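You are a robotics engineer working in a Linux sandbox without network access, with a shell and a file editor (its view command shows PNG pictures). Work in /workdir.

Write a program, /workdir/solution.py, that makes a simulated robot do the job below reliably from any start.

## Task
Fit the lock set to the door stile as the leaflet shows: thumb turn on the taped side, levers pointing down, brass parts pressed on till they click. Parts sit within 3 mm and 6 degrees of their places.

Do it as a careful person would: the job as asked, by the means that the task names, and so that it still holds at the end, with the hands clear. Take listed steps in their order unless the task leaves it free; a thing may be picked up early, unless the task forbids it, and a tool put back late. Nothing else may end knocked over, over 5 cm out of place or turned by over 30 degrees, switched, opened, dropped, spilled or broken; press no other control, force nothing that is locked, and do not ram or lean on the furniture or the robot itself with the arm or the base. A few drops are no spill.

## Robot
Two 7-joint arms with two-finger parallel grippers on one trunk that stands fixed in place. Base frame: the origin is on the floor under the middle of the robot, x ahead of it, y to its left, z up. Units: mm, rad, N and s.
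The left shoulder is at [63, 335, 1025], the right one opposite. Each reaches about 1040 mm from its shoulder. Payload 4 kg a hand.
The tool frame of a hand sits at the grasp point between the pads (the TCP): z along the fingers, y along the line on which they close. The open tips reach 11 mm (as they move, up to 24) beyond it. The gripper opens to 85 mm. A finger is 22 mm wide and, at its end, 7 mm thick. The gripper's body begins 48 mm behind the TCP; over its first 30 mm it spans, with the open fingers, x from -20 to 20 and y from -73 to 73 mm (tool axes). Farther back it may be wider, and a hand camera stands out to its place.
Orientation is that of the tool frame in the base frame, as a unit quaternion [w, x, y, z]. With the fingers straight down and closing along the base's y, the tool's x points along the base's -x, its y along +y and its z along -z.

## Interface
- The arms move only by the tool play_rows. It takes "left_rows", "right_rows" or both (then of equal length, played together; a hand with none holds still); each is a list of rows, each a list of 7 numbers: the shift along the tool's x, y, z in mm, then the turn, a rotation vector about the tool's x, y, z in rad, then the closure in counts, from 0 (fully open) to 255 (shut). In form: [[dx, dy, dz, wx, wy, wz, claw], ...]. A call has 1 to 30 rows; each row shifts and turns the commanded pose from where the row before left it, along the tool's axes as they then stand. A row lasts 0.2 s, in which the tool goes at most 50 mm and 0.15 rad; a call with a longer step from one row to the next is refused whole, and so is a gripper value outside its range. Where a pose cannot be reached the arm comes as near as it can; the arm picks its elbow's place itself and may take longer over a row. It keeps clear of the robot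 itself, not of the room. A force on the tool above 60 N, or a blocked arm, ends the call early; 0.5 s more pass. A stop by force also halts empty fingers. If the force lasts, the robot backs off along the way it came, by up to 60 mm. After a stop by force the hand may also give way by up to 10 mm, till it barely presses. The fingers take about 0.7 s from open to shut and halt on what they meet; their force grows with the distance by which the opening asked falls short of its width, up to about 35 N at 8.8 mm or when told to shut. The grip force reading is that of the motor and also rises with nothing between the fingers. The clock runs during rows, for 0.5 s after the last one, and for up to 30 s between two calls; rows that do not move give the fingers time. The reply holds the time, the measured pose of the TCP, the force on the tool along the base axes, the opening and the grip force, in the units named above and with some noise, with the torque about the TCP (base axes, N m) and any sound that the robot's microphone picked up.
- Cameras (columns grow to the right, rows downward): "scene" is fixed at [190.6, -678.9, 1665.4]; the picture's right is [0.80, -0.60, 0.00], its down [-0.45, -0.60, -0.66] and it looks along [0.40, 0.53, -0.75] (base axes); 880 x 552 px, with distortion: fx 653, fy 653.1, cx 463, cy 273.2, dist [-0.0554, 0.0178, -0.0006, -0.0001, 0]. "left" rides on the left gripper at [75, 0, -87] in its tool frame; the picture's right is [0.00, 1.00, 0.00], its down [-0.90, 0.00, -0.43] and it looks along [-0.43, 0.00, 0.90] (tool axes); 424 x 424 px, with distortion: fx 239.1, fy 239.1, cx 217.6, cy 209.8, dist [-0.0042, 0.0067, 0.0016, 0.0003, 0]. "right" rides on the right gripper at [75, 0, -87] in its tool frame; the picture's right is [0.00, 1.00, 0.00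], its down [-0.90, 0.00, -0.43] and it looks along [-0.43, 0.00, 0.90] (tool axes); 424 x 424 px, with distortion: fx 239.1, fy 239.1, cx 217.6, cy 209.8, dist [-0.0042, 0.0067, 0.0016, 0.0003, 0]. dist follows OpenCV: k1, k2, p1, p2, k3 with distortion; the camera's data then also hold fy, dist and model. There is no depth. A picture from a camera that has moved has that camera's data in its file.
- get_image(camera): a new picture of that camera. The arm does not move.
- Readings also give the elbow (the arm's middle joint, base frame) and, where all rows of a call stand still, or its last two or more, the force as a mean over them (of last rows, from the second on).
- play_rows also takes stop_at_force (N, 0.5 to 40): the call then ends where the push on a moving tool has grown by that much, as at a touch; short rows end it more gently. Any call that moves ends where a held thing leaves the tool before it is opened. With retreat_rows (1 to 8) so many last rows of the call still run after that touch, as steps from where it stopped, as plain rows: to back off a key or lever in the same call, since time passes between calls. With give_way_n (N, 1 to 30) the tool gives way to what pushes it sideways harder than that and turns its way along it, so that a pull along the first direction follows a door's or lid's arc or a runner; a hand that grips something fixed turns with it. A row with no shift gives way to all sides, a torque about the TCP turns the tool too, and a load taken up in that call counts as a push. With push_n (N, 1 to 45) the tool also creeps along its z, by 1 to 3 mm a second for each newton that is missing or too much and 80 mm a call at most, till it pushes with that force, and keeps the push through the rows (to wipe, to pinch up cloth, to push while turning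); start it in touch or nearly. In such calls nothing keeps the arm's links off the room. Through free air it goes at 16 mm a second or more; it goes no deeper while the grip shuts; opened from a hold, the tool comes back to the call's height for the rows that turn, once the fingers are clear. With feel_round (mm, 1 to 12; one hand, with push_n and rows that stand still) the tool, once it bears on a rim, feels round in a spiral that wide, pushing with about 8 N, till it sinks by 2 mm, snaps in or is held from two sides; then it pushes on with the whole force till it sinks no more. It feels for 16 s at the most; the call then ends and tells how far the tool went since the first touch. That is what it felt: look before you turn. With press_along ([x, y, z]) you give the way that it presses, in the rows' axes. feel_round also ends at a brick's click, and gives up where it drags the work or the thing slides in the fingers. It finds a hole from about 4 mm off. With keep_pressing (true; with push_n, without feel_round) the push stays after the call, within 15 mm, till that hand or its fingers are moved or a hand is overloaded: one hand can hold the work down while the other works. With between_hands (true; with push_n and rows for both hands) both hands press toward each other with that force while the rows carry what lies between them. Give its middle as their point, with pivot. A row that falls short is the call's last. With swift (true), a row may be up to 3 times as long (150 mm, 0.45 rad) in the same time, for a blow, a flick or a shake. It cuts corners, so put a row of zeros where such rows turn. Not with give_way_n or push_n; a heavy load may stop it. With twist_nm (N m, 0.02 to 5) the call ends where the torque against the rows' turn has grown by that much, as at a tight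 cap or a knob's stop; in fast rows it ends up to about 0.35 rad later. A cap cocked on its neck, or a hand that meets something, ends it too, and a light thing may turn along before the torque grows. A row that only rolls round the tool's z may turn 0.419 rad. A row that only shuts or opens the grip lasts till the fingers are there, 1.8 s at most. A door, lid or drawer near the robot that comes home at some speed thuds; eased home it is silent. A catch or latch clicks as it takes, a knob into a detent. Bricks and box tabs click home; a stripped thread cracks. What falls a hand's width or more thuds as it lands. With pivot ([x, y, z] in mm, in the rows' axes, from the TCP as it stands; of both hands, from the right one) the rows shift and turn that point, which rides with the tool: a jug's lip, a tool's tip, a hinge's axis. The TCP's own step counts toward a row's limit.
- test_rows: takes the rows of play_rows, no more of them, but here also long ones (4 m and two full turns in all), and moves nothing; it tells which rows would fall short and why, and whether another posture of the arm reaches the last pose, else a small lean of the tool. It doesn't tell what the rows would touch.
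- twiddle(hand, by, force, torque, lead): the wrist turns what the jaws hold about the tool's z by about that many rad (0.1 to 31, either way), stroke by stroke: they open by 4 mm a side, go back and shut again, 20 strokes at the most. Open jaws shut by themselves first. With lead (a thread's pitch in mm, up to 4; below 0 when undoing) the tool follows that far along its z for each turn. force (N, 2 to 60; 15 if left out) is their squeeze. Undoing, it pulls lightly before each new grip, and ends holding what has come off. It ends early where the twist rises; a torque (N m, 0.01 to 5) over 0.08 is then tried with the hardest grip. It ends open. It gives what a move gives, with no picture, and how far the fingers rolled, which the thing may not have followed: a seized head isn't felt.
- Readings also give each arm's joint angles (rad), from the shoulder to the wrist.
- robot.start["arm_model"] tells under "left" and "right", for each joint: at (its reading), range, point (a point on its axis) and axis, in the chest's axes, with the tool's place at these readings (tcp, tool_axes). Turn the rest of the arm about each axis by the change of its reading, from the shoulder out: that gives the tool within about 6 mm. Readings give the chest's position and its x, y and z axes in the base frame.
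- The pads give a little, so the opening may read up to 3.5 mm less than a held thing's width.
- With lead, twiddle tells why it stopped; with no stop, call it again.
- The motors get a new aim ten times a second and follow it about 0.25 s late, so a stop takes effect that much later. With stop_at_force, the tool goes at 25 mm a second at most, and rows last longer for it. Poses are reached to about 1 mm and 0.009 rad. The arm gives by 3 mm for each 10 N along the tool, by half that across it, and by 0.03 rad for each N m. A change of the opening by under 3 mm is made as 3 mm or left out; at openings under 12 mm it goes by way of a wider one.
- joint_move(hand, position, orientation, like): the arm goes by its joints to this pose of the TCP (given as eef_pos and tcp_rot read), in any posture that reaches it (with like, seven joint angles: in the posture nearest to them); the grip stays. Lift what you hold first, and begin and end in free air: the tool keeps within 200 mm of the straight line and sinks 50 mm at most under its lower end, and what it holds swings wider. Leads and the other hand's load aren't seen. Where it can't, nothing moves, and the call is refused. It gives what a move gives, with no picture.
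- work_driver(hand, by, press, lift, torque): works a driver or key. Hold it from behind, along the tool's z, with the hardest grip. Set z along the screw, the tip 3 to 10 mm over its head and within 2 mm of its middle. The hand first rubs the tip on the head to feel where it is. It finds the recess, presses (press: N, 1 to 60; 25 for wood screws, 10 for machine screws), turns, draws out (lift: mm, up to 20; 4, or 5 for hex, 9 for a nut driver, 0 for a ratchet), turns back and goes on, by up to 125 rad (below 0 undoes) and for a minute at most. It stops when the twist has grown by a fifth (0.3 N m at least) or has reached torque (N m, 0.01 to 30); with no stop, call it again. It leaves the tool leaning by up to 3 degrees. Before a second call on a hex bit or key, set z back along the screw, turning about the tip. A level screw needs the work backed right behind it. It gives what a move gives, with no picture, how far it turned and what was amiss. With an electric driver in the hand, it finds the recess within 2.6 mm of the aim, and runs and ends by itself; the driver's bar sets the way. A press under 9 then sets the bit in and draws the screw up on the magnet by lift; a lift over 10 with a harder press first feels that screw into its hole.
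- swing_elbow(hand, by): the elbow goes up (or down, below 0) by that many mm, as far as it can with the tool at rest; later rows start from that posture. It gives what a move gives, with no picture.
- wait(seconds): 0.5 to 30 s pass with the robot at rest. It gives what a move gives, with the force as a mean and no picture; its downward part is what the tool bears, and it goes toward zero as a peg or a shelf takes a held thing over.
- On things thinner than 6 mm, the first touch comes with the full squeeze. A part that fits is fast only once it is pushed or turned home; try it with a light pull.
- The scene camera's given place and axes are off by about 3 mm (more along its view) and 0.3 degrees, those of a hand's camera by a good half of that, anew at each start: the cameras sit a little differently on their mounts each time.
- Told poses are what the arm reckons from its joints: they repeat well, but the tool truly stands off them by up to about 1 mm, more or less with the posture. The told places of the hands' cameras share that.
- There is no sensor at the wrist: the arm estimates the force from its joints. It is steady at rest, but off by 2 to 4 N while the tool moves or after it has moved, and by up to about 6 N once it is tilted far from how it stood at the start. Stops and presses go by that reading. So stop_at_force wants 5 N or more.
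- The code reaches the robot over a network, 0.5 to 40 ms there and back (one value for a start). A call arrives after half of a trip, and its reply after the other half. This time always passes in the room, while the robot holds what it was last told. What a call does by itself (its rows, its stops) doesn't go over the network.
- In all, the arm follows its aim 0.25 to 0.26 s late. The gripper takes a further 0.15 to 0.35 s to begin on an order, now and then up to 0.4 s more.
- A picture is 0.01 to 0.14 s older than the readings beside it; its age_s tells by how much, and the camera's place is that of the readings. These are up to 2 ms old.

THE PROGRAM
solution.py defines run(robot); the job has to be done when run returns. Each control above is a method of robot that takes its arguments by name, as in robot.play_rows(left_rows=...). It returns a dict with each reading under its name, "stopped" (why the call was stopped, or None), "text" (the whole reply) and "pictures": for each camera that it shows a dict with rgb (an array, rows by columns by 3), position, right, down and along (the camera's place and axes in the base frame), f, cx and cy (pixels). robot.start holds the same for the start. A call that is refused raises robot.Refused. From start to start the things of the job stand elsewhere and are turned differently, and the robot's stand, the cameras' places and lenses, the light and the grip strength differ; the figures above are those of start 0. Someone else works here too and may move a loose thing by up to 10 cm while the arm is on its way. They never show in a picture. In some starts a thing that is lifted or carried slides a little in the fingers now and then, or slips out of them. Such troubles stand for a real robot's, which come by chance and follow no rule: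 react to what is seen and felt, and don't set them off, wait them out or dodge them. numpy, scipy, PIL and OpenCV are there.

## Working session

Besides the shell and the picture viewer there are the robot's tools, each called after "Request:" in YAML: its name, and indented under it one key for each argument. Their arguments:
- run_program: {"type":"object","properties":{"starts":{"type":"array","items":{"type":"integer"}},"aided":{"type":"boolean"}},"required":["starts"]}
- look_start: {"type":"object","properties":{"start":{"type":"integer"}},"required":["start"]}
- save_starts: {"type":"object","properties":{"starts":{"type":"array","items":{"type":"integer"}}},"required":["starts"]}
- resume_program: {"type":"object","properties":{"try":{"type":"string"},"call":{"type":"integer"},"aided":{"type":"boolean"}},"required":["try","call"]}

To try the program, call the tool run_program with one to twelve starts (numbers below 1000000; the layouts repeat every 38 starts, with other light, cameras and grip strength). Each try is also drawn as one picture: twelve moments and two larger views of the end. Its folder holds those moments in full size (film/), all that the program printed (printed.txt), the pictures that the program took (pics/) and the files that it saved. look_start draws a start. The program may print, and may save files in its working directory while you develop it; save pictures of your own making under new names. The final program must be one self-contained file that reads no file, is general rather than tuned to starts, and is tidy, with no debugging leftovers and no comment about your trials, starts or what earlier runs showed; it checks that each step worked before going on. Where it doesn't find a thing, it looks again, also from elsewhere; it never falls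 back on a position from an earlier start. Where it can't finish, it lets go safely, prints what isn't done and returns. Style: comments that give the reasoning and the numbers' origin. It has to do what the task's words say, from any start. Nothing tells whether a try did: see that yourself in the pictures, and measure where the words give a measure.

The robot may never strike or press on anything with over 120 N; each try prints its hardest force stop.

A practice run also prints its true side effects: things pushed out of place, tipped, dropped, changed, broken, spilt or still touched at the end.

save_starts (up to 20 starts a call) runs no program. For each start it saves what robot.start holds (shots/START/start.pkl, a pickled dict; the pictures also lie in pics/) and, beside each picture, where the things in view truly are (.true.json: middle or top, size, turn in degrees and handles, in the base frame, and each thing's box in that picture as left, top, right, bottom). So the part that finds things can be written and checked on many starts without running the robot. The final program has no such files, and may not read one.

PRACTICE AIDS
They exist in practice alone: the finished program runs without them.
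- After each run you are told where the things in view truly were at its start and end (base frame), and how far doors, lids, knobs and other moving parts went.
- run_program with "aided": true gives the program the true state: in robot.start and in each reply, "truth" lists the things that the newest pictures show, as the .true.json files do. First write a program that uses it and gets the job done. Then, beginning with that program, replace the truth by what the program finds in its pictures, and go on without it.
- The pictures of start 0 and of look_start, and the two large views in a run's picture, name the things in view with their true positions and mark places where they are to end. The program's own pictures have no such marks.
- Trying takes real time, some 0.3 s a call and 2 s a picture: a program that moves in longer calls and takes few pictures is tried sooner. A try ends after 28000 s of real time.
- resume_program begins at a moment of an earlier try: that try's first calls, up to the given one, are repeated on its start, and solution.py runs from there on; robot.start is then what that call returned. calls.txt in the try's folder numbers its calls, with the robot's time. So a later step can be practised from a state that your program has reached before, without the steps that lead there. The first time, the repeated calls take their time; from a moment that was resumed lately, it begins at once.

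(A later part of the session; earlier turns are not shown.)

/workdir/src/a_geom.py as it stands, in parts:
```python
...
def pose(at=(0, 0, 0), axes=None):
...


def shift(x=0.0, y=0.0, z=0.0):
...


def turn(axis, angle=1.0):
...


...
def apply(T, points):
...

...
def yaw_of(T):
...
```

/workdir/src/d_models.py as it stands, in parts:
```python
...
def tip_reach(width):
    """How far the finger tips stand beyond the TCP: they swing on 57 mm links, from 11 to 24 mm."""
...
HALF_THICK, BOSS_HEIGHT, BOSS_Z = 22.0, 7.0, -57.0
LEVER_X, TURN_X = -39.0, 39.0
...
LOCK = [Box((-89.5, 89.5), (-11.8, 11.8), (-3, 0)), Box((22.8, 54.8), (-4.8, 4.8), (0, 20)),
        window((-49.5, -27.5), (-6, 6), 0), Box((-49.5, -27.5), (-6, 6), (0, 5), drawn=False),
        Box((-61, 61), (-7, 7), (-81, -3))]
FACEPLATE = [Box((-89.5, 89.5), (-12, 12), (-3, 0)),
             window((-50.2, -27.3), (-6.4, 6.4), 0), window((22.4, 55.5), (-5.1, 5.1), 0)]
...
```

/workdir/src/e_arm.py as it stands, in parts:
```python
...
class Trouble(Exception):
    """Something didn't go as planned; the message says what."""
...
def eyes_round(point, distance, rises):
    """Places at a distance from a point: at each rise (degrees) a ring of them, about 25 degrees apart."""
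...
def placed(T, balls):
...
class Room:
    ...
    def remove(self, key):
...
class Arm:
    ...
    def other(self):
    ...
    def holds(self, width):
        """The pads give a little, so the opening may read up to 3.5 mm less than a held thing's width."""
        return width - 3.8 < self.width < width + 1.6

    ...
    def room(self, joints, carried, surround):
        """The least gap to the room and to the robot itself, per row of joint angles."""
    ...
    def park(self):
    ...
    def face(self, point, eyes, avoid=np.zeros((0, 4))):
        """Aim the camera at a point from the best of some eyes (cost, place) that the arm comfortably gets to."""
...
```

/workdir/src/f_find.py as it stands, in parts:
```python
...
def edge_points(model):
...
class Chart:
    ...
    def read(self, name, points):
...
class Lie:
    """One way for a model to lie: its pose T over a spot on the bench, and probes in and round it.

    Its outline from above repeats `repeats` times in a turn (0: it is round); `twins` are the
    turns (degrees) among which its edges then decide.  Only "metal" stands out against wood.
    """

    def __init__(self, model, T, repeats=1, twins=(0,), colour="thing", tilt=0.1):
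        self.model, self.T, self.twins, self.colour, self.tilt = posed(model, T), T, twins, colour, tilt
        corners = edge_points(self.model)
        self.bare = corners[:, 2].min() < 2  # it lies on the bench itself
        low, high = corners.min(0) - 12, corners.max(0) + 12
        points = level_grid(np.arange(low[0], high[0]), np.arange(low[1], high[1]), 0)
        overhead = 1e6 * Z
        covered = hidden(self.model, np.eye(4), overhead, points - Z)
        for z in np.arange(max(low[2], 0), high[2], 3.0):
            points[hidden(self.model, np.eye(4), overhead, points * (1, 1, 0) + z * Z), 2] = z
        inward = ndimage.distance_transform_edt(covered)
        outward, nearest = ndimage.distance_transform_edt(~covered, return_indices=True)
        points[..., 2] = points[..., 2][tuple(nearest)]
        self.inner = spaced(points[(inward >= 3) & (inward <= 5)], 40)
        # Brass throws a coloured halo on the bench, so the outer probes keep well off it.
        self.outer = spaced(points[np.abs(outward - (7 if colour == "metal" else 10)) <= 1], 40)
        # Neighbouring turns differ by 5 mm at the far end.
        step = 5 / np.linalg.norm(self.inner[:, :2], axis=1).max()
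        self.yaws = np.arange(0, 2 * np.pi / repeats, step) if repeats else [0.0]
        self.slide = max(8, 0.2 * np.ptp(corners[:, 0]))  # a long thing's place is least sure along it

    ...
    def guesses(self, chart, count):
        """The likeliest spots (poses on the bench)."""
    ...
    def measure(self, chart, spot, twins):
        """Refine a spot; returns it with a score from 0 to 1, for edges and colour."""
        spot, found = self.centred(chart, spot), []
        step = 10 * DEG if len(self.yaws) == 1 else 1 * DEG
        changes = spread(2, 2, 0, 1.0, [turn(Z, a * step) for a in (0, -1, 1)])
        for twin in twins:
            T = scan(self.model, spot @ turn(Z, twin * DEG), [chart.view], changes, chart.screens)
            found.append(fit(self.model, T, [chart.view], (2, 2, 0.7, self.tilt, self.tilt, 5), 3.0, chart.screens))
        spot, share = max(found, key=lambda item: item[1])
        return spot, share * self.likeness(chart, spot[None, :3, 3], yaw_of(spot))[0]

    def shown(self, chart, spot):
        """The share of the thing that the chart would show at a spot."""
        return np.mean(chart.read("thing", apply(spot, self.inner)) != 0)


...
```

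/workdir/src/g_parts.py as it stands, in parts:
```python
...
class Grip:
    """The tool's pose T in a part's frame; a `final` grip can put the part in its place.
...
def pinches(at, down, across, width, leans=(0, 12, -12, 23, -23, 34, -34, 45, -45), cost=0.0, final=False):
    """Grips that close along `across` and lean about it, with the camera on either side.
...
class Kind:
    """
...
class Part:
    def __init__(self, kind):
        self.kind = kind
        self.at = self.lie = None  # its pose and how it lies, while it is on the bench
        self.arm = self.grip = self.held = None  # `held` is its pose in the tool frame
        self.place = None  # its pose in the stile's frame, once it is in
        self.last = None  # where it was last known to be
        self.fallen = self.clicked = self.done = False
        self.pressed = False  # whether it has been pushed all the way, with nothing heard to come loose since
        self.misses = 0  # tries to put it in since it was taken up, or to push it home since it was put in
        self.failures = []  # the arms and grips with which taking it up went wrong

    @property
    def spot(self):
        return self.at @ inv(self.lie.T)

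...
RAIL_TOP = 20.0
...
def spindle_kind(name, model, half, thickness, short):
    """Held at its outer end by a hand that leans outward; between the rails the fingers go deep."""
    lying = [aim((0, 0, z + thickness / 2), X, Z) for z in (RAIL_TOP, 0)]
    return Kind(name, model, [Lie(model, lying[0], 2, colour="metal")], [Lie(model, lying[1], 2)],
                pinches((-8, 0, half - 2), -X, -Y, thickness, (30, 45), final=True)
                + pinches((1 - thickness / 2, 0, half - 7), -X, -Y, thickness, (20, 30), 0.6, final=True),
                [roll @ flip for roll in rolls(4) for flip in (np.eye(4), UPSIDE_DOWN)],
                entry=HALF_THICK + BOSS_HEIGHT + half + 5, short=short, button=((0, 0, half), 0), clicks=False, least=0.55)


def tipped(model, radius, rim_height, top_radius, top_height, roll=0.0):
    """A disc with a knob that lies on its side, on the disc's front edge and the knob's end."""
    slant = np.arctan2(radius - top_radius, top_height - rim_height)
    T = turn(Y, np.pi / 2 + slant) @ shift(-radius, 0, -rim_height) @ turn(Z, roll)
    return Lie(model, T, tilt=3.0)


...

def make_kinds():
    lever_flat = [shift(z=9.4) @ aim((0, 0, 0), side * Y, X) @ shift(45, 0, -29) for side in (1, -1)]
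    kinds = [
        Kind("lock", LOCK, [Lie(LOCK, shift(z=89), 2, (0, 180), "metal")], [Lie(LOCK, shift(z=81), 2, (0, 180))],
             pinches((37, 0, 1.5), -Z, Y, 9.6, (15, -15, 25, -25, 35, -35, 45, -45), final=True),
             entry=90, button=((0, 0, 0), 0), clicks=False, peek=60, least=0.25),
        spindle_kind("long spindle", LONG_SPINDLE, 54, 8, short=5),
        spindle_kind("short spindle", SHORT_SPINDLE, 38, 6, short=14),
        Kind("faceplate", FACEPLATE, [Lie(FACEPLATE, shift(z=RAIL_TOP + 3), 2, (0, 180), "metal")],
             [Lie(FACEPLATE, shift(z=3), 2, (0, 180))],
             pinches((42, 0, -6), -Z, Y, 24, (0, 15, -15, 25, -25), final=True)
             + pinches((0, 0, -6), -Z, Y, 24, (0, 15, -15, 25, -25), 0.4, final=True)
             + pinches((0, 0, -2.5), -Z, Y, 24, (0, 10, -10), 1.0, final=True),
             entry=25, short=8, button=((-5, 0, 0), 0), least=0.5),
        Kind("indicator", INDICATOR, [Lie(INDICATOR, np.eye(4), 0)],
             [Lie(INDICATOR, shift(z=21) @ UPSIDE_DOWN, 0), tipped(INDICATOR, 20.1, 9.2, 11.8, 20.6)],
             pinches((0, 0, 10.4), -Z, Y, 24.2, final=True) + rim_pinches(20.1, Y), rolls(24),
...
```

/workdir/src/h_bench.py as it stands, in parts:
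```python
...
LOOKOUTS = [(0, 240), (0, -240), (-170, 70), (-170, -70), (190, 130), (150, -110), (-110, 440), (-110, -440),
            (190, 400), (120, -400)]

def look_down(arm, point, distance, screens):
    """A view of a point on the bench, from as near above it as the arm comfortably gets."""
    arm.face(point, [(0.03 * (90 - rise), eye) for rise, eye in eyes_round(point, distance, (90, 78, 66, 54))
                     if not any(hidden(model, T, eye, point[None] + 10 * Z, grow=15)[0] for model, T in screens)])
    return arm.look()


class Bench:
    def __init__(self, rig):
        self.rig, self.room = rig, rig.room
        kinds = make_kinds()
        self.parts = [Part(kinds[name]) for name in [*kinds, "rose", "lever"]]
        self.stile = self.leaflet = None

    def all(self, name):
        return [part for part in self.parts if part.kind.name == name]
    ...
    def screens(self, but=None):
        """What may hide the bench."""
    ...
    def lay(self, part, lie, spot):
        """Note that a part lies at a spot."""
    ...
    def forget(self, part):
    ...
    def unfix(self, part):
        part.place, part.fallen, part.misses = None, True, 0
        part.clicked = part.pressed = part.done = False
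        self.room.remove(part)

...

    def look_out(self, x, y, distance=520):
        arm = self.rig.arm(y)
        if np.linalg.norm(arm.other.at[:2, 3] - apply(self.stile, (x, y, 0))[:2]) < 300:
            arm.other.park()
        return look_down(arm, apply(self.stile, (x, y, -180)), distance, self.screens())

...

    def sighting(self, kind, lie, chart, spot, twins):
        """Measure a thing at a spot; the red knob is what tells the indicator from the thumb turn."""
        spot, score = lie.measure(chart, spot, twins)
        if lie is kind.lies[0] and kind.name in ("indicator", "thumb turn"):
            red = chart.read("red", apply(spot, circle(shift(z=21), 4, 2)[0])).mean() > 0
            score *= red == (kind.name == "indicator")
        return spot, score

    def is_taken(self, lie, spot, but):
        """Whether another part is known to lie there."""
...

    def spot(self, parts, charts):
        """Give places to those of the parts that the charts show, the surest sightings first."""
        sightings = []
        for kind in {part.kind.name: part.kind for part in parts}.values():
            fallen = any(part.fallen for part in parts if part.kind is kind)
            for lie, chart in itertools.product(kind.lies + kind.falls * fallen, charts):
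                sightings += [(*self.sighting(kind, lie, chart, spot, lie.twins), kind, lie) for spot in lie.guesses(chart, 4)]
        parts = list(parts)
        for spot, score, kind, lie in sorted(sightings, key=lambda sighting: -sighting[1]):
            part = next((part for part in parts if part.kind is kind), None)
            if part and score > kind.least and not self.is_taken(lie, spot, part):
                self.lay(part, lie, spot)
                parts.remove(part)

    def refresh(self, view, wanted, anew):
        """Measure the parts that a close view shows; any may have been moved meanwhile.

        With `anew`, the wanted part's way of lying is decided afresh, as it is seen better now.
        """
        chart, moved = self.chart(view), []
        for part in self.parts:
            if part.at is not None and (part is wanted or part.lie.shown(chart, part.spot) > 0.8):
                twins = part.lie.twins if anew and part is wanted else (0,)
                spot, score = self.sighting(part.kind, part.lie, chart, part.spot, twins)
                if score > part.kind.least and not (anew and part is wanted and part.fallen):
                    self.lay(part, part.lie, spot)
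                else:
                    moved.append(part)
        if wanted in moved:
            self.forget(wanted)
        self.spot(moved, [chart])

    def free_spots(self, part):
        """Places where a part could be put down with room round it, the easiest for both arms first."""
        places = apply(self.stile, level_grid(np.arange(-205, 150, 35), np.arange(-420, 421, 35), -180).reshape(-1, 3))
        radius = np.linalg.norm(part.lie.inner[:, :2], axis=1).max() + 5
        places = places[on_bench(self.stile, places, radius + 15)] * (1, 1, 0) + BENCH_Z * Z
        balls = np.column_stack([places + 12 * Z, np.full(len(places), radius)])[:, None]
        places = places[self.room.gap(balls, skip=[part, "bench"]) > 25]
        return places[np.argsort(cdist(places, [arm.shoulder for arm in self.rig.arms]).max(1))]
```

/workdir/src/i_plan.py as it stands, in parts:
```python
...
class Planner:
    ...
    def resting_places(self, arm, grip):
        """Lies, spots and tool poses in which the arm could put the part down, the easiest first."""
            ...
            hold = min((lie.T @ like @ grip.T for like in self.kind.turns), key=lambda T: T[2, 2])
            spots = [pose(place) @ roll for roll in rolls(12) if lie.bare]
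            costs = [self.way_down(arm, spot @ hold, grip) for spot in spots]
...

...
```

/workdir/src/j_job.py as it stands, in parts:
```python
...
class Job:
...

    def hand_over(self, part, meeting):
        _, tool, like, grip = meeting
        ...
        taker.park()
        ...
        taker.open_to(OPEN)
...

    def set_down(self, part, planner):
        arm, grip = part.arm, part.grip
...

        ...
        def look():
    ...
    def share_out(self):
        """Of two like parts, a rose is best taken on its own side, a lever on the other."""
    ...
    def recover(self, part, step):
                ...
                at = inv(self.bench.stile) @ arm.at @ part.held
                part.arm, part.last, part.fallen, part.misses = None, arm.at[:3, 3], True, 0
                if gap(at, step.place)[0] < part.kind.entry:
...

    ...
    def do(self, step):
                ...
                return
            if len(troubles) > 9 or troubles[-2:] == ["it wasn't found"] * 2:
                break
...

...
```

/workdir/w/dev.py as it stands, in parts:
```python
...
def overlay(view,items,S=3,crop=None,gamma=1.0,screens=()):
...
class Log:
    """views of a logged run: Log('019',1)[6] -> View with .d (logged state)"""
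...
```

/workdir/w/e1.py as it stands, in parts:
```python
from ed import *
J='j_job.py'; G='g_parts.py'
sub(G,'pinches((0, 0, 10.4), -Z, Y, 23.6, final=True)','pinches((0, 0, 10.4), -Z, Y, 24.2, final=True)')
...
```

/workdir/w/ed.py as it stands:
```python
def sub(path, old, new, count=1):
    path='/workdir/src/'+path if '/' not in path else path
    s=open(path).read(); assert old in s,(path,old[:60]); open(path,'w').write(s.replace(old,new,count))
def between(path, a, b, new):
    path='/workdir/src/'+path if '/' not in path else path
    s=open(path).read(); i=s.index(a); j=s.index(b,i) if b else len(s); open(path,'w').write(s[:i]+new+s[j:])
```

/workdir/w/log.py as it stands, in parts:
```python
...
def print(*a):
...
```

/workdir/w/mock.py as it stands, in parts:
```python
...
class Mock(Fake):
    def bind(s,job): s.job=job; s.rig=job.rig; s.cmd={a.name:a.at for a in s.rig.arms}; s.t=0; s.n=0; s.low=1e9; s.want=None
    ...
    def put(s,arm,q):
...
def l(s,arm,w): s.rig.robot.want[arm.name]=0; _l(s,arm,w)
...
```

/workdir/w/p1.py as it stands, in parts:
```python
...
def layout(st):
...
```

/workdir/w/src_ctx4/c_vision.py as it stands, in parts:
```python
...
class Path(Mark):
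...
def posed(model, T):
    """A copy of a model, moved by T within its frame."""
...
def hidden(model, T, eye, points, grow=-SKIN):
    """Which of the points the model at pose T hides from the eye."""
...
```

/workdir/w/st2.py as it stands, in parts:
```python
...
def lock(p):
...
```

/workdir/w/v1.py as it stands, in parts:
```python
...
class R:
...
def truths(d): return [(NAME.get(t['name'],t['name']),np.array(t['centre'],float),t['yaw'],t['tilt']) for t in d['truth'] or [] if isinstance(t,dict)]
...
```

```bash
cd /workdir; cat > w/e2.py <<'EOF'
from ed import *
J='j_job.py'; G='g_parts.py'; F='f_find.py'; B='h_bench.py'
sub(F,'''    turns (degrees) among which its edges then decide.  Only "metal" stands out against wood.
    """

    def __init__(self, model, T, repeats=1, twins=(0,), colour="thing", tilt=0.1):
        self.model, self.T, self.twins, self.colour, self.tilt = posed(model, T), T, twins, colour, tilt
        corners = edge_points(self.model)
        self.bare = corners[:, 2].min() < 2  # it lies on the bench itself
''','''    turns (degrees) among which its edges then decide.  `stand` is the height of the wooden thing
    that bears it, if any; `askew` is by how many mm and degrees something may prop it up.
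    """

    def __init__(self, model, T, repeats=1, twins=(0,), stand=0.0, askew=0.1):
        self.model, self.T, self.twins, self.stand, self.askew = posed(model, T), T, twins, stand, askew
        self.colour = "metal" if stand else "thing"
        corners = edge_points(self.model)
''')
sub(F,'(7 if colour == "metal" else 10)','(7 if stand else 10)')
sub(F,'(2, 2, 0.7, self.tilt, self.tilt, 5)','(2, 2, max(self.askew, 0.7), self.askew, self.askew, 5)')
sub(F,'''    def shown(self, chart, spot):''','''    def odds(self, chart, spot):
        """A weight that decides between like lies on and off a stand, by the wood seen round the spot."""
        probes = apply(spot, self.outer * (1, 1, 0) + self.stand * Z)
        wood = np.mean(chart.read("thing", probes) - chart.read("metal", probes)) / 2
        return 0.8 + min(wood, 0.4) if self.stand else 1.0

    def shown(self, chart, spot):''')
sub(G,'Lie(model, lying[0], 2, colour="metal")','Lie(model, lying[0], 2, stand=RAIL_TOP)')
sub(G,'[Lie(model, lying[1], 2)],','[Lie(model, lying[1], 2, askew=1.0)],')
sub(G,'return Lie(model, T, tilt=3.0)','return Lie(model, T, askew=3.0)')
sub(G,'''        Kind("lock", LOCK, [Lie(LOCK, shift(z=89), 2, (0, 180), "metal")], [Lie(LOCK, shift(z=81), 2, (0, 180))],
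             pinches((37, 0, 1.5), -Z, Y, 9.6, (15, -15, 25, -25, 35, -35, 45, -45), final=True),''',
'''        Kind("lock", LOCK, [Lie(LOCK, shift(z=89), 2, (0, 180), stand=40)],
             [Lie(LOCK, shift(z=81), 2, (0, 180))] + [Lie(LOCK, T, askew=4.0) for T in lock_flat],
             pinches((37, 0, 1.5), -Z, Y, 9.6, (15, -15, 25, -25, 35, -35, 45, -45), final=True) + bolt_end_pinches(),''')
sub(G,'shift(z=RAIL_TOP + 3), 2, (0, 180), "metal")]','shift(z=RAIL_TOP + 3), 2, (0, 180), stand=RAIL_TOP)]')
sub(G,'''    kinds = [
''','''    # On its side the lock rests on the forend and the case's bottom edge, 3.6 degrees off level.
    lock_flat = [shift(0, -side * 30, 12) @ turn(X, side * 86.4 * DEG) for side in (1, -1)]
    kinds = [
''')
sub(G,'''def make_kinds():''','''def bolt_end_pinches():
    """Grips for a lock that has fallen on its side: on the ends of its bolt, 1.5 mm clear of the forend."""
    grips = []
    for side, flip, lean in itertools.product((1, -1), (1, -1), np.radians((0, 20, 43))):
        along = np.array([0, -side * np.cos(lean), -np.sin(lean)])
        tip = (38.8, side * (11 * np.sin(lean) - 9), 1.5 + 11 * np.cos(lean))
        grips.append(Grip(aim(tip, along, flip * np.cross(X, along)) @ shift(z=-tip_reach(32)), 32, 2 + lean, True))
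    return grips


def make_kinds():''')
sub(G,'self.fallen = self.clicked','self.disturbed = self.clicked')
sub('i_plan.py','if lie.bare]','if not lie.stand]')
sub(J,'part.arm, part.last, part.fallen, part.misses','part.arm, part.last, part.disturbed, part.misses')
sub(B,'part.place, part.fallen, part.misses','part.place, part.disturbed, part.misses')
between(B,'def look_down(','class Bench','''def look_down(arm, point, distance, screens, steepness=90):
    """A view of a point on the bench, from as near that angle (degrees) as the arm comfortably gets."""
    eyes = [(rise, eye) for rise, eye in eyes_round(point, distance, (90, 78, 66, 54))
            if not any(hidden(model, T, eye, point[None] + 10 * Z, grow=15)[0] for model, T in screens)]
    arm.face(point, [(0.03 * abs(steepness - rise) + (steepness < 90) * arm.rig.chance.uniform(), eye) for rise, eye in eyes])
    return arm.look()


''')
between(B,'    def look_out(','    def sighting(','''    def look_out(self, x, y, distance=520, steepness=90):
        arm = self.rig.arm(y)
        if np.linalg.norm(arm.other.at[:2, 3] - apply(self.stile, (x, y, 0))[:2]) < 300:
            arm.other.park()
        return look_down(arm, apply(self.stile, (x, y, -180)), distance, self.screens(), steepness)

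    def search(self, parts, lookouts, steepness=90):
        """Look from place after place till the parts are found."""
        for x, y in lookouts:
            parts = [part for part in parts if part.at is None]
            if not parts:
                return
            try:
                self.spot(parts, [self.chart(self.look_out(x, y, 420, steepness))])
            except Trouble:
                continue

    def find(self, part):
        """Look for a lost part, first where it was last, and then all over again aslant, out of the glare."""
        lookouts, part.disturbed = LOOKOUTS, True
        if part.last is not None:
            last = np.clip(apply(inv(self.stile), part.last)[:2], (-200, -600), (250, 600))
            last[1] = np.copysign(max(abs(last[1]), 70), last[1])  # beside the stile, not on it
            self.search([part], [last])
            lookouts = [last] + sorted(LOOKOUTS, key=lambda point: np.linalg.norm(point - last))
        for steepness in (66, 90):
            self.search([part], lookouts, steepness)
        if part.at is None:
            raise Trouble("it wasn't found")

''')
between(B,'    def spot(','    def free_spots(','''    def spot(self, parts, charts):
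        """Give places to those of the parts that the charts show, the surest sightings first."""
        sightings = []
        for kind in {part.kind.name: part.kind for part in parts}.values():
            disturbed = any(part.disturbed for part in parts if part.kind is kind)
            for lie, chart in itertools.product(kind.lies + kind.falls * disturbed, charts):
                for guess in lie.guesses(chart, 4):
                    spot, score = self.sighting(kind, lie, chart, guess, lie.twins)
                    if score > kind.least:
                        sightings.append((score * lie.odds(chart, spot), spot, kind, lie))
        parts = list(parts)
        for _, spot, kind, lie in sorted(sightings, key=lambda sighting: -sighting[0]):
            part = next((part for part in parts if part.kind is kind), None)
            if part and not self.is_taken(lie, spot, part):
                self.lay(part, lie, spot)
                parts.remove(part)

    def refresh(self, view, wanted, anew):
        """Measure the parts that a close view shows; any may have been moved meanwhile.

        With `anew`, the wanted part's way of lying is decided afresh, as it is seen better now.
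        Without, the fingers are about to hide it, and a poorer score will do.
        """
        chart, moved = self.chart(view), []
        for part in self.parts:
            if part.at is not None and (part is wanted or part.lie.shown(chart, part.spot) > 0.8):
                twins = part.lie.twins if anew and part is wanted else (0,)
                spot, score = self.sighting(part.kind, part.lie, chart, part.spot, twins)
                if score > part.kind.least * (1 if anew else 0.7) and not (anew and part is wanted and part.disturbed):
                    self.lay(part, part.lie, spot)
                else:
                    moved.append(part)
        if wanted in moved:
            self.forget(wanted)
            wanted.disturbed = True
        self.spot(moved, [chart])

''')
sub(J,'''            if len(troubles) > 9 or troubles[-2:] == ["it wasn't found"] * 2:''','''            if len(troubles) > 9 or "it wasn't found" in troubles:''')
EOF
cd w; PYTHONPATH=. python e2.py; cd ..; grep -n "fallen\|\.bare\|tilt" src/*.py w/mock.py w/v1.py w/log.py | cut -c1-140; w/build.sh; cat w/dev.py | head -60; cat w/v1.py
```

```text
src/g_parts.py:43:    lies, falls: how it is laid out, and how else it may come to lie once it has fallen
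src/g_parts.py:129:    """Grips for a lock that has fallen on its side: on the ends of its bolt, 1.5 mm clear of the forend."""
w/v1.py:7:def truths(d): return [(NAME.get(t['name'],t['name']),np.array(t['centre'],float),t['yaw'],t['tilt']) for t in d['truth'] or [] if
w/log.py:47:    return [(q["centre"], q["yaw"], q["tilt"]) for q in t]
w/log.py:71:    L("held_pose pic%d w%.1f off %s %s" % (view.n, part.arm.width, _d(held @ part.grip.T), _S["fits"]), "" if t is None else "er
import sys,glob,json,pickle,os
sys.path.insert(0,'/workdir/w')
for _f in sorted(glob.glob('/workdir/src/[a-y]_*.py')): exec(compile(open(_f).read(),_f,'exec'))
from mont import mont
from vt import loadpic,save,grid
def qpose(p,q): return pose(p,Rotation.from_quat([q[1],q[2],q[3],q[0]]).as_matrix())
def overlay(view,items,S=3,crop=None,gamma=1.0,screens=()):
    im=cv2.resize(np.clip(view.rgb,0,255),None,fx=S,fy=S,interpolation=cv2.INTER_CUBIC)
    im=(255*(np.clip(im,0,255)/255)**gamma).astype(np.uint8); allp=[]
    for model,T in items:
        tr=Trace(view,model,T,3,screens)
        if not tr.count: continue
        m,w,_=tr.match(T,0.8); allp.append(tr.pixels)
        for u,ww in zip(tr.pixels,w):
            cv2.circle(im,tuple(np.round(((u+.5)*S-.5)*16).astype(int)),14,(0,255,0) if ww>0.4 else (255,0,0),-1,cv2.LINE_AA,4)
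    if crop is not None and allp:
        p=np.vstack(allp); lo=np.maximum(p.min(0)-crop,0)*S; hi=(p.max(0)+crop)*S
        im=im[int(lo[1]):int(hi[1]),int(lo[0]):int(hi[0])]
    return np.ascontiguousarray(im)
def fitshape(build,p0,obs,slack,iters=(4,3,2,1.3,1,0.8,0.8),psig=3.0):
    """obs: list of [T,[views]]; fits shape params shared and poses"""
    p=np.array(p0,float); starts=[o[0].copy() for o in obs]
    st=1/np.maximum(np.multiply(slack,[1,1,1,DEG,DEG,DEG]),1e-6)**2
    for w in iters:
      for rep in range(2):
        n=len(p); H=np.eye(n)/psig**2; g=(np.array(p0)-p)/psig**2; blocks=[]
        for o,s0 in zip(obs,starts):
            T=o[0]; off=inv(s0)@T
            A=np.diag(st); b=-st*np.r_[off[:3,3],rotvec(off)]; C=np.zeros((6,n))
            for v in o[1]:
                tr=Trace(v,build(p),T,np.ceil(2*w+1))
                if not tr.count: continue
                miss,wt,sl=tr.match(T,w); sl=sl@T[:3,:3]; J=np.hstack([sl,np.cross(tr.local,sl)]); wt=wt/(1.5*w)**2
                eye=apply(inv(T),v.eye); step=3.0*np.linalg.norm(eye)/v.focal[0]
                P0=np.vstack([e[0] for s in build(p) if s.drawn for e in s.edges(eye,step)])
                from scipy.spatial import cKDTree
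                idx=cKDTree(P0).query(tr.local)[1]; Jp=np.zeros((tr.count,n))
                for k in range(n):
                    for eps in (1e-4,-1e-4):
                        q=p.copy(); q[k]+=eps
                        P1=np.vstack([e[0] for s in build(q) if s.drawn for e in s.edges(eye,step)])
                        if len(P1)==len(P0): Jp[:,k]=(((P1-P0)[idx]/eps)*sl).sum(1); break
                A+=J.T@(wt[:,None]*J); b+=J.T@(wt*miss); C+=J.T@(wt[:,None]*Jp); H+=Jp.T@(wt[:,None]*Jp); g+=Jp.T@(wt*miss)
            Ai=np.linalg.inv(A); H-=C.T@Ai@C; g-=C.T@Ai@b; blocks.append((Ai,b,C))
        dp=np.linalg.solve(H,g); p+=dp
        for o,(Ai,b,C) in zip(obs,blocks):
            s=Ai@(b-C@dp); o[0]=o[0]@shift(*s[:3])@turn(s[3:])
    return p,np.sqrt(np.diag(np.linalg.inv(H)))
np.set_printoptions(precision=2,suppress=True,linewidth=160)
def calib(pic):
    v=View(pic,MOUNT); T=scan(OPEN_HAND,np.eye(4),[v],spread(4,4,6,0.5)); T,sc=fit(OPEN_HAND,T,[v],[1.5,1.5,2,.15,.15,.15],reach=2.5)
    return inv(T)@MOUNT,sc
class Run:
    def __init__(s,name):
        s.dir=glob.glob(f'/workdir/runs/{name}*')[0]; s.fix={}; s.mount={}; s.told={}
        st=int(s.dir.split('start')[-1])
        f=f'/workdir/shots/{st}/start.pkl'
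        d=pickle.load(open(f,'rb'))
        for h in('left','right'):
            s.told[h]=inv(qpose(d[h+'_eef_pos'],d[h+'_tcp_rot']))@View(d['pictures'][h]).frame
# survey + close-look vision against truth on logged runs: v1.py RUN starts...
from dev import *
import time
NAME={'mortise lock':'lock','lock faceplate':'faceplate','lever rose':'rose','red indicator':'indicator','door lever':'lever','parts rest':'rest'}
class R:
    def __init__(s): s.room=Room()
def truths(d): return [(NAME.get(t['name'],t['name']),np.array(t['centre'],float),t['yaw'],t['tilt']) for t in d['truth'] or [] if isinstance(t,dict)]
def err(p,T):
    c=[t for t in T if t[0]==p.kind.name]
    return min([np.linalg.norm(t[1][:2]-p.spot[:2,3]) for t in c],default=np.nan)
if __name__=='__main__':
  for st in sys.argv[2:]:
    lg=Log(sys.argv[1],st); b=Bench(R()); b.stile=lg.d[-1]['stile']; t0=time.time(); S={}
    _s=Bench.sighting
    def sg(self,kind,lie,chart,spot,twins):
        r=_s(self,kind,lie,chart,spot,twins); S.setdefault(kind.name,[]).append(r); return r
    b.sighting=sg.__get__(b)
    b.spot(b.missing(),[b.chart(lg[i]) for i in (2,3)]); T=truths(lg.d[2])+truths(lg.d[3]); out=[]
    for p in b.parts:
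        tr=[t for t in T if t[0]==p.kind.name]; near=lambda r:min([np.linalg.norm(t[1][:2]-r[0][:2,3]) for t in tr],default=99)<10
        if p.at is None: out.append('%s MISS(%.2f)'%(p.kind.name[:5],max([r[1] for r in S.get(p.kind.name,[]) if near(r)],default=0)))
        else: out.append('%s %.2f%s'%(p.kind.name[:5],max(r[1] for r in S[p.kind.name] if np.linalg.norm(r[0][:2,3]-p.spot[:2,3])<.01),' ERR%.0f'%err(p,T) if not err(p,T)<6 else ''))
    print(st,' '.join(out),'%.0fs'%(time.time()-t0))
    out=[]
    for i in range(4,len(lg)-1):   # hover views: followed by a view from 75 mm further along the fingers
        a,c=lg.d[i],lg.d[i+1]; D=inv(a['tool'])@c['tool']
        if a['arm']!=c['arm'] or abs(D[2,3]-75)>6 or np.linalg.norm(D[:2,3])>25 or a['width']<80 or c['width']>80: continue
        p=min((p for p in b.parts if p.at is not None and p.kind.grips),key=lambda p:np.linalg.norm(p.spot[:2,3]-apply(c['tool'],(0,0,65))[:2]),default=None)
        if p is None or np.linalg.norm(p.spot[:2,3]-apply(c['tool'],(0,0,65))[:2])>70: continue
        o=p.kind.name[:5]
        for j in (i,i+1):
            S.clear(); ch=b.chart(lg[j]); r=b.sighting(p.kind,p.lie,ch,p.spot,p.lie.twins if j==i else (0,)); b.lay(p,p.lie,r[0]); e=err(p,truths(lg.d[j]))
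            o+=' %.2f%s%s'%(r[1],'LOW' if r[1]<p.kind.least else '','' if e<2.5 else '/E%.0f'%e)
        out.append(o)
    print('     ',' | '.join(out),flush=True)
```

```bash
cd /workdir; cat > w/t1.py <<'EOF'
from v1 import *
lg=Log('020','503'); b=Bench(R()); b.stile=lg.d[-1]['stile']; lock=b.all('lock')[0]; ims=[]
for i in (2,9,12,13,14,15,16):
    lock.at=None; lock.disturbed=True; ch=b.chart(lg[i]); t0=time.time()
    out=[]
    for lie in lock.kind.lies+lock.kind.falls:
        r=[b.sighting(lock.kind,lie,ch,g,lie.twins) for g in lie.guesses(ch,4)]
        out.append('%.2f'%max([s*lie.odds(ch,T) for T,s in r],default=0))
    b.spot([lock],[ch])
    print(i,out,None if lock.at is None else (apply(lock.at,(0,0,-30)),round(np.arccos(lock.at[2,2])/DEG)),[t[1:] for t in truths(lg.d[i]) if t[0]=='lock'],'%.1fs'%(time.time()-t0))
    if i>=14 and lock.at is not None: ims.append(cv2.resize(overlay(lg[i],[(LOCK,lock.at)],crop=12),(330,400)))
cv2.imwrite('/workdir/w/m.png',np.hstack(ims)[...,::-1])
EOF
cd w; python t1.py; sed -n 1,200p mock.py | cut -c1-220
```

```text
2 ['0.73', '0.44', '0.11', '0.14'] (array([601.43, 279.52, 799.  ]), 0) [(array([600., 284., 799.]), -91.0, 0)] 6.6s
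9 ['0.56', '0.79', '0.08', '0.08'] (array([434.19, 312.92, 791.09]), 0) [(array([434., 313., 791.]), 120.0, 0)] 6.6s
12 ['0.57', '0.76', '0.15', '0.25'] (array([433.57, 312.15, 791.67]), 0) [(array([434., 313., 791.]), 120.0, 0)] 6.5s
13 ['0.44', '0.67', '0.05', '0.05'] (array([433.35, 311.89, 791.26]), 0) [(array([434., 313., 791.]), 120.0, 0)] 6.7s
14 ['0.05', '0.16', '0.48', '0.33'] (array([435.71, 185.02, 759.82]), 90) [(array([439., 188., 761.]), -151.0, 85)] 6.4s
15 ['0.03', '0.14', '0.52', '0.42'] (array([435.75, 186.83, 756.35]), 82) [(array([439., 188., 761.]), -151.0, 85)] 6.7s
16 ['0.05', '0.16', '0.49', '0.43'] (array([439.44, 184.29, 754.31]), 87) [(array([439., 188., 761.]), -151.0, 85)] 6.5s
# kinematic mock: whole job without vision, to catch planning errors
import p1, dev, sys, time
from dev import *
class Mock(Fake):
    def bind(s,job): s.job=job; s.rig=job.rig; s.cmd={a.name:a.at for a in s.rig.arms}; s.t=0; s.n=0; s.low=1e9; s.want=None
    def out(s,heard=None): r=s.rig.reading; r['stopped']=None; r['heard']=heard; r['time']=s.t; s.n+=1; return r
    def put(s,arm,q):
        a=arm.aimed; setj(arm,q); arm.aimed=a
    def play_rows(s,left_rows=None,right_rows=None,**o):
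        arm=s.rig.arms[0 if left_rows else 1]; rows=left_rows or right_rows
        for r in rows:
            assert np.linalg.norm(r[:3])<=50 and np.linalg.norm(r[3:6])<=.15
            s.cmd[arm.name]=T=s.cmd[arm.name]@shift(*r[:3])@turn(r[3:6])
            q,ok=arm.follow(arm.joints[None],T)
            if not ok[0]: print('   !! row falls short',arm.name,T[:3,3],q[0])
            s.put(arm,q[0]); s.t+=.2
        s.t+=.5; w=85*(1-rows[-1][6]/255)
        if rows[-1][6]==255: w=s.want.get(arm.name,0) if s.want else 0
        s.rig.reading[arm.name+'_gripper_width']=w
        return s.out('snap' if o.get('stop_at_force',0)>19 else None)
    def joint_move(s,hand,position,orientation,like):
        arm=s.rig.arms[hand=='right']
        if len(arm.load): P=arm.chain(np.linspace(arm.joints,like,12))[2][:,:3,3]; s.high=max(getattr(s,'high',0),P[:,2].max()); s.over=max(getattr(s,'over',-999),s.rig.room.overhang(P).max()); s.carry=getattr(s,'carry',
        if len(arm.load) and os.environ.get('H') and (P[:,2].max()>1130 or s.rig.room.overhang(P).max()>0): print('  high',[p.kind.name for p in s.job.bench.parts if p.arm is arm],hand,arm.joints.round(1),'->',np.round(l
        pass; s.t+=3*np.abs(arm.joints-like).max()+.5; s.put(arm,np.array(like)); s.cmd[hand]=qpose(position,orientation); return s.out()
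    def get_image(s,camera):
        arm=s.rig.arms[camera=='right']; C=arm.at@MOUNT; p=dict(s.start0['pictures'][camera]); p.update(position=C[:3,3],right=C[:3,0],along=C[:3,2]); return {'pictures':{camera:p}}
dev.fit=lambda m,T,*a,**k:(T,.6); dev.scan=lambda m,T,*a,**k:T
Bench.refresh=lambda *a,**k:None
_g=Job.grasp
def g(s,part,arm,grip,at): s.rig.robot.want[arm.name]=grip.width; _g(s,part,arm,grip,at)
Job.grasp=g
_l=Job.let_go
def l(s,arm,w): s.rig.robot.want[arm.name]=0; _l(s,arm,w)
Job.let_go=l
_w=dev.watch
def w(bench,arm,part,at,merit,tools):
    _w(bench,arm,part,at,merit,tools); e=(arm.at@arm.mount)[:3,3]; m=apply(at,part.kind.balls[:,:3]).mean(0)
    if os.environ.get('V') or merit(unit(e-m))<.6: print('   watch',arm.name,part.kind.name,'held' if part.arm else 'fitted','merit %.2f'%merit(unit(e-m)),unit(e-m))
dev.watch=w
p1.Fake=Mock
for st in map(int,sys.argv[1:]):
    t=time.time(); job=p1.layout(st); r=job.rig.robot; r.start0=dict(r.start); r.bind(job); r.want={}
    for a in job.rig.arms: r.put(a,a.joints); a.aimed=a.haven=a.at; r.cmd[a.name]=a.at
    job.share_out()
    try:
        while job.next_step():
            s=job.next_step()
            if job.parts[s].at is None: job.bench.fix(job.parts[s],s.place); job.parts[s].done=True; continue
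            job.do(s)
        for a in job.rig.arms: a.park()
    except Trouble as e: print('STOP',e)
    print(st,'sim %.0f calls %d cpu %.0f high %.0f over %.0f carry %.0f'%(r.t,r.n,time.time()-t,r.high,r.over,r.carry),flush=True)
```

View /workdir/w/m.png

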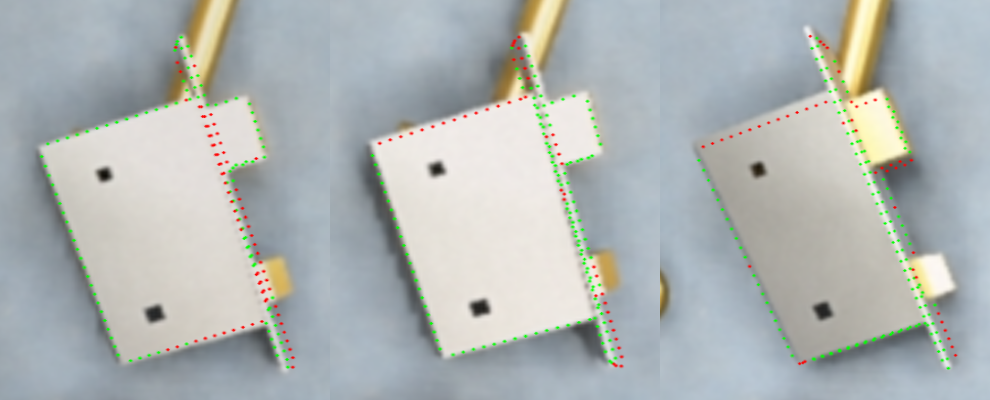

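```bash
cd /workdir; grep -n -A22 "^def fit" src/c_vision.py; grep -n -A6 "^def window\|^def spread" src/*.py | cut -d- -f3-
```

```text
246:def fit(model, T, views, slack, reach=6.0, screens=()):
247-    """Refine the pose T of a model on the views.
248-
249-    `slack` holds how far the pose may be off, along and about its own axes (mm, degrees), and
250-    `reach` how far (px) from the drawn edges the real ones are sought.  Returns the pose and the
251-    share of the model's visible outline that lies on an edge.
252-    """
253-    start, stiffness = T, 1 / np.maximum(np.multiply(slack, [1, 1, 1, DEG, DEG, DEG]), 1e-6) ** 2
254-    widths = [w for w in (12.0, 8.0, 5.0, 3.0, 2.0, 1.3) if w < reach] + [0.8, 0.6]
255-    for width in widths:
256-        traces = [Trace(view, model, T, np.ceil(2 * width + 1), screens) for view in views]
257-        traces = [trace for trace in traces if trace.count]
258-        if sum(trace.count for trace in traces) < 12:
259-            return start, 0.0
260-        for _ in range(4):
261-            off = inv(start) @ T
262-            H, g = np.diag(stiffness), -stiffness * np.r_[off[:3, 3], rotvec(off)]
263-            for trace in traces:
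264-                miss, weight, slopes = trace.match(T, width)
265-                slopes = slopes @ T[:3, :3]
266-                J = np.hstack([slopes, np.cross(trace.local, slopes)])
267-                # Neighbouring points share their errors, so each counts as if 1.5 widths unsure.
268-                weight = weight / (1.5 * width) ** 2
src/c_vision.py:115:def window(xs, ys, z):
    """A level rectangle."""
    return Path(*[(xs[i], ys[j], z) for i, j in ((0, 0), (1, 0), (1, 1), (0, 1), (0, 0))])


def hidden(model, T, eye, points, grow=-SKIN):
    """Which of the points the model at pose T hides from the eye."""

src/c_vision.py:202:def spread(x=0.0, y=0.0, z=0.0, step=1.0, turns=(np.eye(4),)):
    """Changes for `scan`: a grid of shifts up to x, y, z either way, each with all the turns."""
    xs, ys, zs = [step * np.arange(-round(r / step), round(r / step) + 1) for r in (x, y, z)]
    changes = np.tile(np.array(turns)[:, None], (1, len(xs) * len(ys) * len(zs), 1, 1))
    changes[..., :3, 3] += np.stack(np.meshgrid(xs, ys, zs), -1).reshape(-1, 3)
    return changes.reshape(-1, 4, 4)
```

```bash
cd /workdir; cat > w/e3.py <<'EOF'
from ed import *
G='g_parts.py'; F='f_find.py'; D='d_models.py'
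sub(D,'''FACEPLATE = [''','''HUBS = [Path(*[(x + half * i, 7 * side, BOSS_Z + 3 + half * j) for i, j in ((1, 1), (1, -1), (-1, -1), (-1, 1), (1, 1))])
        for x, half in ((LEVER_X, 4.5), (TURN_X, 3.5)) for side in (1, -1)]
FACEPLATE = [''')
sub(G,'Lie(LOCK, T, askew=4.0)','Lie(LOCK + HUBS, T, askew=6.0)')
sub(F,'self.askew, self.askew, 5), 3.0, chart.screens))','self.askew, self.askew, 5),\n                             max(self.askew, 3.0), chart.screens))')
EOF
cd w; PYTHONPATH=. python e3.py; sed -i 's/for i in (2,9,12,13,14,15,16)/for i in (14,15,16,17,18)/; s/if i>=14 and/if i in (14,15,16) and/; s/\[(LOCK,lock.at)\]/[(LOCK+HUBS,lock.at)]/' t1.py; python t1.py; cat p1.py | sed -n 1,40p | cut -c1-200
```

```text
14 ['0.05', '0.16', '0.51', '0.38'] (array([436.27, 185.81, 763.12]), 91) [(array([439., 188., 761.]), -151.0, 85)] 6.7s
15 ['0.03', '0.14', '0.56', '0.41'] (array([436.15, 186.31, 759.87]), 83) [(array([439., 188., 761.]), -151.0, 85)] 7.0s
16 ['0.05', '0.16', '0.56', '0.42'] (array([437.84, 186.38, 763.98]), 85) [(array([439., 188., 761.]), -151.0, 85)] 7.0s
17 ['0.17', '0.22', '0.52', '0.42'] (array([437.01, 182.21, 755.72]), 86) [(array([439., 188., 761.]), -151.0, 85)] 8.1s
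18 ['0.18', '0.18', '0.38', '0.22'] (array([440.35, 187.84, 753.05]), 84) [(array([439., 188., 761.]), -151.0, 85)] 7.6s
# offline planning test on true layouts
from dev import *
import time
STXY=pickle.load(open('/workdir/w/stilexy.pkl','rb'))
def layout(st):
    job=Job(Fake(st)); b=job.bench; tr=truth(st); xy=STXY[st]
    b.stile=shift(xy[0],xy[1],920); b.room.put("fixed",STILE+BRACKETS+WALLS,b.stile)
    b.room.put("bench",[Box((-2000,2000),(-2000,2000),(0,BENCH_Z))],np.eye(4))
    b.room.top = apply(b.stile, (BENCH.low + BENCH.high) / 2)[:2], (BENCH.high - BENCH.low)[:2] / 2
    for a in b.rig.arms: a.told_mount=a.mount=MOUNT
    sv=View(b.rig.reading['pictures']['scene']); b.leaflet=find_leaflet([b.chart(sv)]*2,b.stile)
    if b.leaflet is not None: b.room.put('leaflet',LEAFLET,b.leaflet)
    names={'mortise lock':'lock','lock faceplate':'faceplate','lever rose':'rose','red indicator':'indicator','door lever':'lever'}
    for t in tr:
        n=names.get(t['name'],t['name']); ps=[p for p in b.all(n) if p.at is None]
        if not ps: continue
        p=ps[0]; c=t['centre']; a=t['yaw']*DEG; spot=shift(c[0],c[1],740)@turn(Z,a+(np.pi/2 if n in('lock','faceplate') else np.pi if n=='lever' else 0))
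        b.lay(p,p.kind.lies[0],spot)
    ls=b.all('long spindle')[0]
    if ls.at is not None: b.lay(b.all('rest')[0],b.all('rest')[0].kind.lies[0],ls.spot@turn(Z,np.pi/2))
    return job
if __name__=='__main__':
  for st in map(int,sys.argv[1:]):
    job=layout(st); b=job.bench; out=[]; t0=time.time()
    job.share_out()
    while job.next_step():
        step=job.next_step(); part=job.parts[step]; part.done=True; pl=Planner(b,part,step.place); s=step.title.replace('right ','R').replace('left ','L')[:4]+':'
        if not pl.finals: out.append(s+'NOFINAL'); b.forget(part); b.fix(part,step.place); continue
        if part.at is None: s+='?'; arm,grip=min(pl.finals,key=pl.finals.get)
        else:
            p=pl.pick(part.at)
            if p is None: s+='NOPICK'; arm,grip=min(pl.finals,key=pl.finals.get)
            else:
                c,arm,grip,T=p; s+='%s%.1f'%(arm.name[0],c)
                if c>=RELAY:
                    b.forget(part)
                    try: lie,spot,T=pl.relay(arm,grip); p=pl.pick(spot@lie.T); c,arm,grip,T=p; s+='>%s%.1f'%(arm.name[0],c)
                    except Trouble: s+='NORELAY'; arm,grip=min(pl.finals,key=pl.finals.get)
                if (arm,grip) not in pl.finals: grip=pl.meeting(arm,grip)[3]; arm=arm.other
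        goal=pl.way_in(arm,grip)[1]; b.forget(part)
```

```bash
cd /workdir/w; cat > t2.py <<'EOF'
import sys; args=sys.argv[1:]; sys.argv=sys.argv[:1]
from mock import *
name=args[0]
for st in map(int,args[1:]):
    t=time.time(); job=p1.layout(st); r=job.rig.robot; r.start0=dict(r.start); r.bind(job); r.want={}; b=job.bench
    for a in job.rig.arms: r.put(a,a.joints); a.aimed=a.haven=a.at; r.cmd[a.name]=a.at
    job.share_out(); rng=np.random.default_rng(st); ev=[]
    for s in STEPS:
        if s.title==name: break
        b.forget(job.parts[s]); b.fix(job.parts[s],s.place); job.parts[s].done=True
    part=job.parts[s]; p0=part.spot[:3,3]; b.forget(part); lies=[l for l in part.kind.lies+part.kind.falls if not l.stand]
    for k in range(300):
        lie=lies[rng.integers(len(lies))]
        if name=='lock' and lie is lies[0]: continue
        p=p0+rng.uniform(0,1)*(b.stile[:3,3]-p0)*(1,1,0)+np.r_[rng.normal(size=2)*40,0]; spot=pose(p)@turn(Z,rng.uniform(0,6.3))
        if b.room.gap(placed(spot@lie.T,part.kind.balls),skip=['bench'])>0: break
    b.lay(part,lie,spot)
    for n in ('pick','hand_over','set_down','insert'):
        def mk(n,f): return lambda *a,**k:(ev.append(n[:4]+(':'+a[0].arm.name[0] if a[0].arm else '')),f(*a,**k))[1]
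        setattr(job,n,mk(n,getattr(job,n)))
    try: job.do(s)
    except Trouble as e: ev.append('STOP')
    print(st,'lie',(part.kind.lies+part.kind.falls).index(lie),(p-b.stile[:3,3])[:2].round(),round(yaw_of(spot)/DEG),' '.join(ev[:9]),'cpu %.0f'%(time.time()-t),flush=True)
EOF
(python t2.py lock 0 1 2 3 4 5 6 7 8 9 > o1.txt 2>&1 &); python t2.py lock 10 11 12 13 14 15 16 17 18 19 > o2.txt 2>&1; sleep 20; cat o1.txt o2.txt | uniq -c | cut -c1-150
```

```text
      1 0 lie 3 [-71. 293.] -66 pick set_:l pick inse:r cpu 20
      1 1 lie 3 [ 91. 136.] 30 pick set_:l pick set_:l pick set_:l pick set_:l pick cpu 44
     10 lock: no hand can get at it
      1 2 lie 3 [116. 132.] -153 pick pick pick pick pick pick pick pick pick cpu 3
      1 3 lie 3 [ 83. 299.] 34 pick inse:r cpu 8
      1    !! row falls short right [646.23 198.8  779.02] [ 0.9   1.4   0.72  0.29 -0.51  1.31  2.4 ]
      1    !! row falls short right [646.23 198.8  788.02] [ 0.89  1.39  0.72  0.28 -0.51  1.33  2.4 ]
      1    !! row falls short right [646.23 198.8  797.02] [ 0.89  1.38  0.72  0.26 -0.51  1.35  2.4 ]
      1    !! row falls short right [646.23 198.8  806.02] [ 0.88  1.38  0.72  0.24 -0.51  1.37  2.4 ]
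      1    !! row falls short right [646.23 198.8  815.02] [ 0.88  1.37  0.72  0.21 -0.51  1.4   2.39]
      1    !! row falls short right [641.39 198.8  825.04] [ 0.9   1.34  0.72  0.26 -0.51  1.39  2.4 ]
      1    !! row falls short right [636.55 198.8  835.06] [ 0.91  1.31  0.72  0.3  -0.51  1.38  2.41]
      1 4 lie 3 [ 47. 196.] -36 pick set_:l pick inse:r cpu 10
      1 5 lie 3 [-24.  95.] -8 pick set_:l pick inse:r cpu 15
     10 lock: no hand can get at it
      1 6 lie 3 [ 30. 177.] 76 pick pick pick pick pick pick pick pick pick cpu 3
      1 7 lie 2 [ 21. 132.] -97 pick inse:l cpu 5
      1 8 lie 2 [ 39. 229.] 173 pick inse:l cpu 5
      1 9 lie 3 [  5. 107.] -3 pick set_:l pick set_:l pick set_:l pick set_:l pick cpu 23
     10 lock: no hand can get at it
      1 10 lie 3 [ -8. 218.] -8 pick pick pick pick pick pick pick pick pick cpu 4
      1 11 lie 2 [-42. 118.] -179 pick inse:l cpu 5
      1 12 lie 3 [126. 180.] 28 pick set_:l pick inse:r cpu 11
      1 13 lie 2 [ 42. 183.] -126 pick inse:l cpu 4
      1 14 lie 2 [ 88. 234.] -155 pick inse:l cpu 8
     10 lock: there is no room to put it down
      1 15 lie 3 [ 34. 303.] 7 pick set_:l set_:l set_:l set_:l set_:l set_:l set_:l set_:l cpu 3
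      1 16 lie 2 [ 86. 231.] -136 pick inse:l cpu 6
      1 17 lie 3 [ 67. 187.] -94 pick set_:l pick set_:l pick set_:l pick set_:l pick cpu 49
      1 18 lie 2 [ 47. 170.] -165 pick inse:l cpu 7
      1 19 lie 3 [-53. 268.] 40 pick set_:l pick set_:l pick set_:l pick set_:l pick cpu 43
```

```bash
cd /workdir; cat > w/e3.py <<'EOF'
from ed import *
G='g_parts.py'
between(G,'def bolt_end_pinches():','def make_kinds():','''def flat_lock_pinches(down):
    """Grips on a lock that lies on its side: on the ends of its bolt or latch, or on a tip of its forend."""
    return (pinches((38.8, 0, 12.5) + 9 * down, down, X, 32, [0], 2.0, final=True)
            + pinches((-38.5, 0, 12.5) + 9 * down, down, X, 22, [0], 2.0)
            + [grip for x in (79, -79) for grip in pinches((x, 0, -1.5) + 9 * down, down, Z, 3, (0, 12, -12), 2.5)])


''')
sub(G,'''final=True) + bolt_end_pinches(),''','''final=True)
             + flat_lock_pinches(Y) + flat_lock_pinches(-Y),''')
sub('e_arm.py','return width - 3.8 < self.width','return max(width - 3.8, width / 2) < self.width')
EOF
cd w; PYTHONPATH=. python e3.py; (python t2.py lock 0 1 2 3 4 5 6 7 8 9 > o1.txt 2>&1 &); python t2.py lock 10 11 12 13 14 15 16 17 18 19 > o2.txt 2>&1; sleep 20; cat o1.txt o2.txt | uniq -c | cut -c1-130
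```

```text
      1 0 lie 3 [-71. 293.] -66 pick hand:l inse:r cpu 19
      1 1 lie 3 [ 91. 136.] 30 pick hand:l inse:r cpu 14
     10 lock: no hand can get at it
      1 2 lie 3 [116. 132.] -153 pick pick pick pick pick pick pick pick pick cpu 4
      1 3 lie 3 [ 83. 299.] 34 pick hand:l inse:r cpu 23
      1 4 lie 3 [ 47. 196.] -36 pick hand:l inse:r cpu 19
      1 5 lie 3 [-24.  95.] -8 pick hand:l inse:r cpu 21
      1 6 lie 3 [ 30. 177.] 76 pick hand:l inse:r cpu 20
      1 7 lie 2 [ 21. 132.] -97 pick hand:l inse:r cpu 11
      1 8 lie 2 [ 39. 229.] 173 pick hand:l inse:r cpu 8
      1 9 lie 3 [  5. 107.] -3 pick hand:l inse:r cpu 20
      1 10 lie 3 [ -8. 218.] -8 pick hand:l inse:r cpu 18
      1 11 lie 2 [-42. 118.] -179 pick hand:l inse:r cpu 17
      1 12 lie 3 [126. 180.] 28 pick hand:l inse:r cpu 25
      1 13 lie 2 [ 42. 183.] -126 pick hand:l inse:r cpu 11
      1 14 lie 2 [ 88. 234.] -155 pick hand:l inse:r cpu 8
      1 15 lie 3 [ 34. 303.] 7 pick hand:l inse:r cpu 24
      1 16 lie 2 [ 86. 231.] -136 pick hand:l inse:r cpu 13
      1 17 lie 3 [ 67. 187.] -94 pick hand:l inse:r cpu 18
      1 18 lie 2 [ 47. 170.] -165 pick hand:l inse:r cpu 9
      1 19 lie 3 [-53. 268.] 40 pick hand:l inse:r cpu 16
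```

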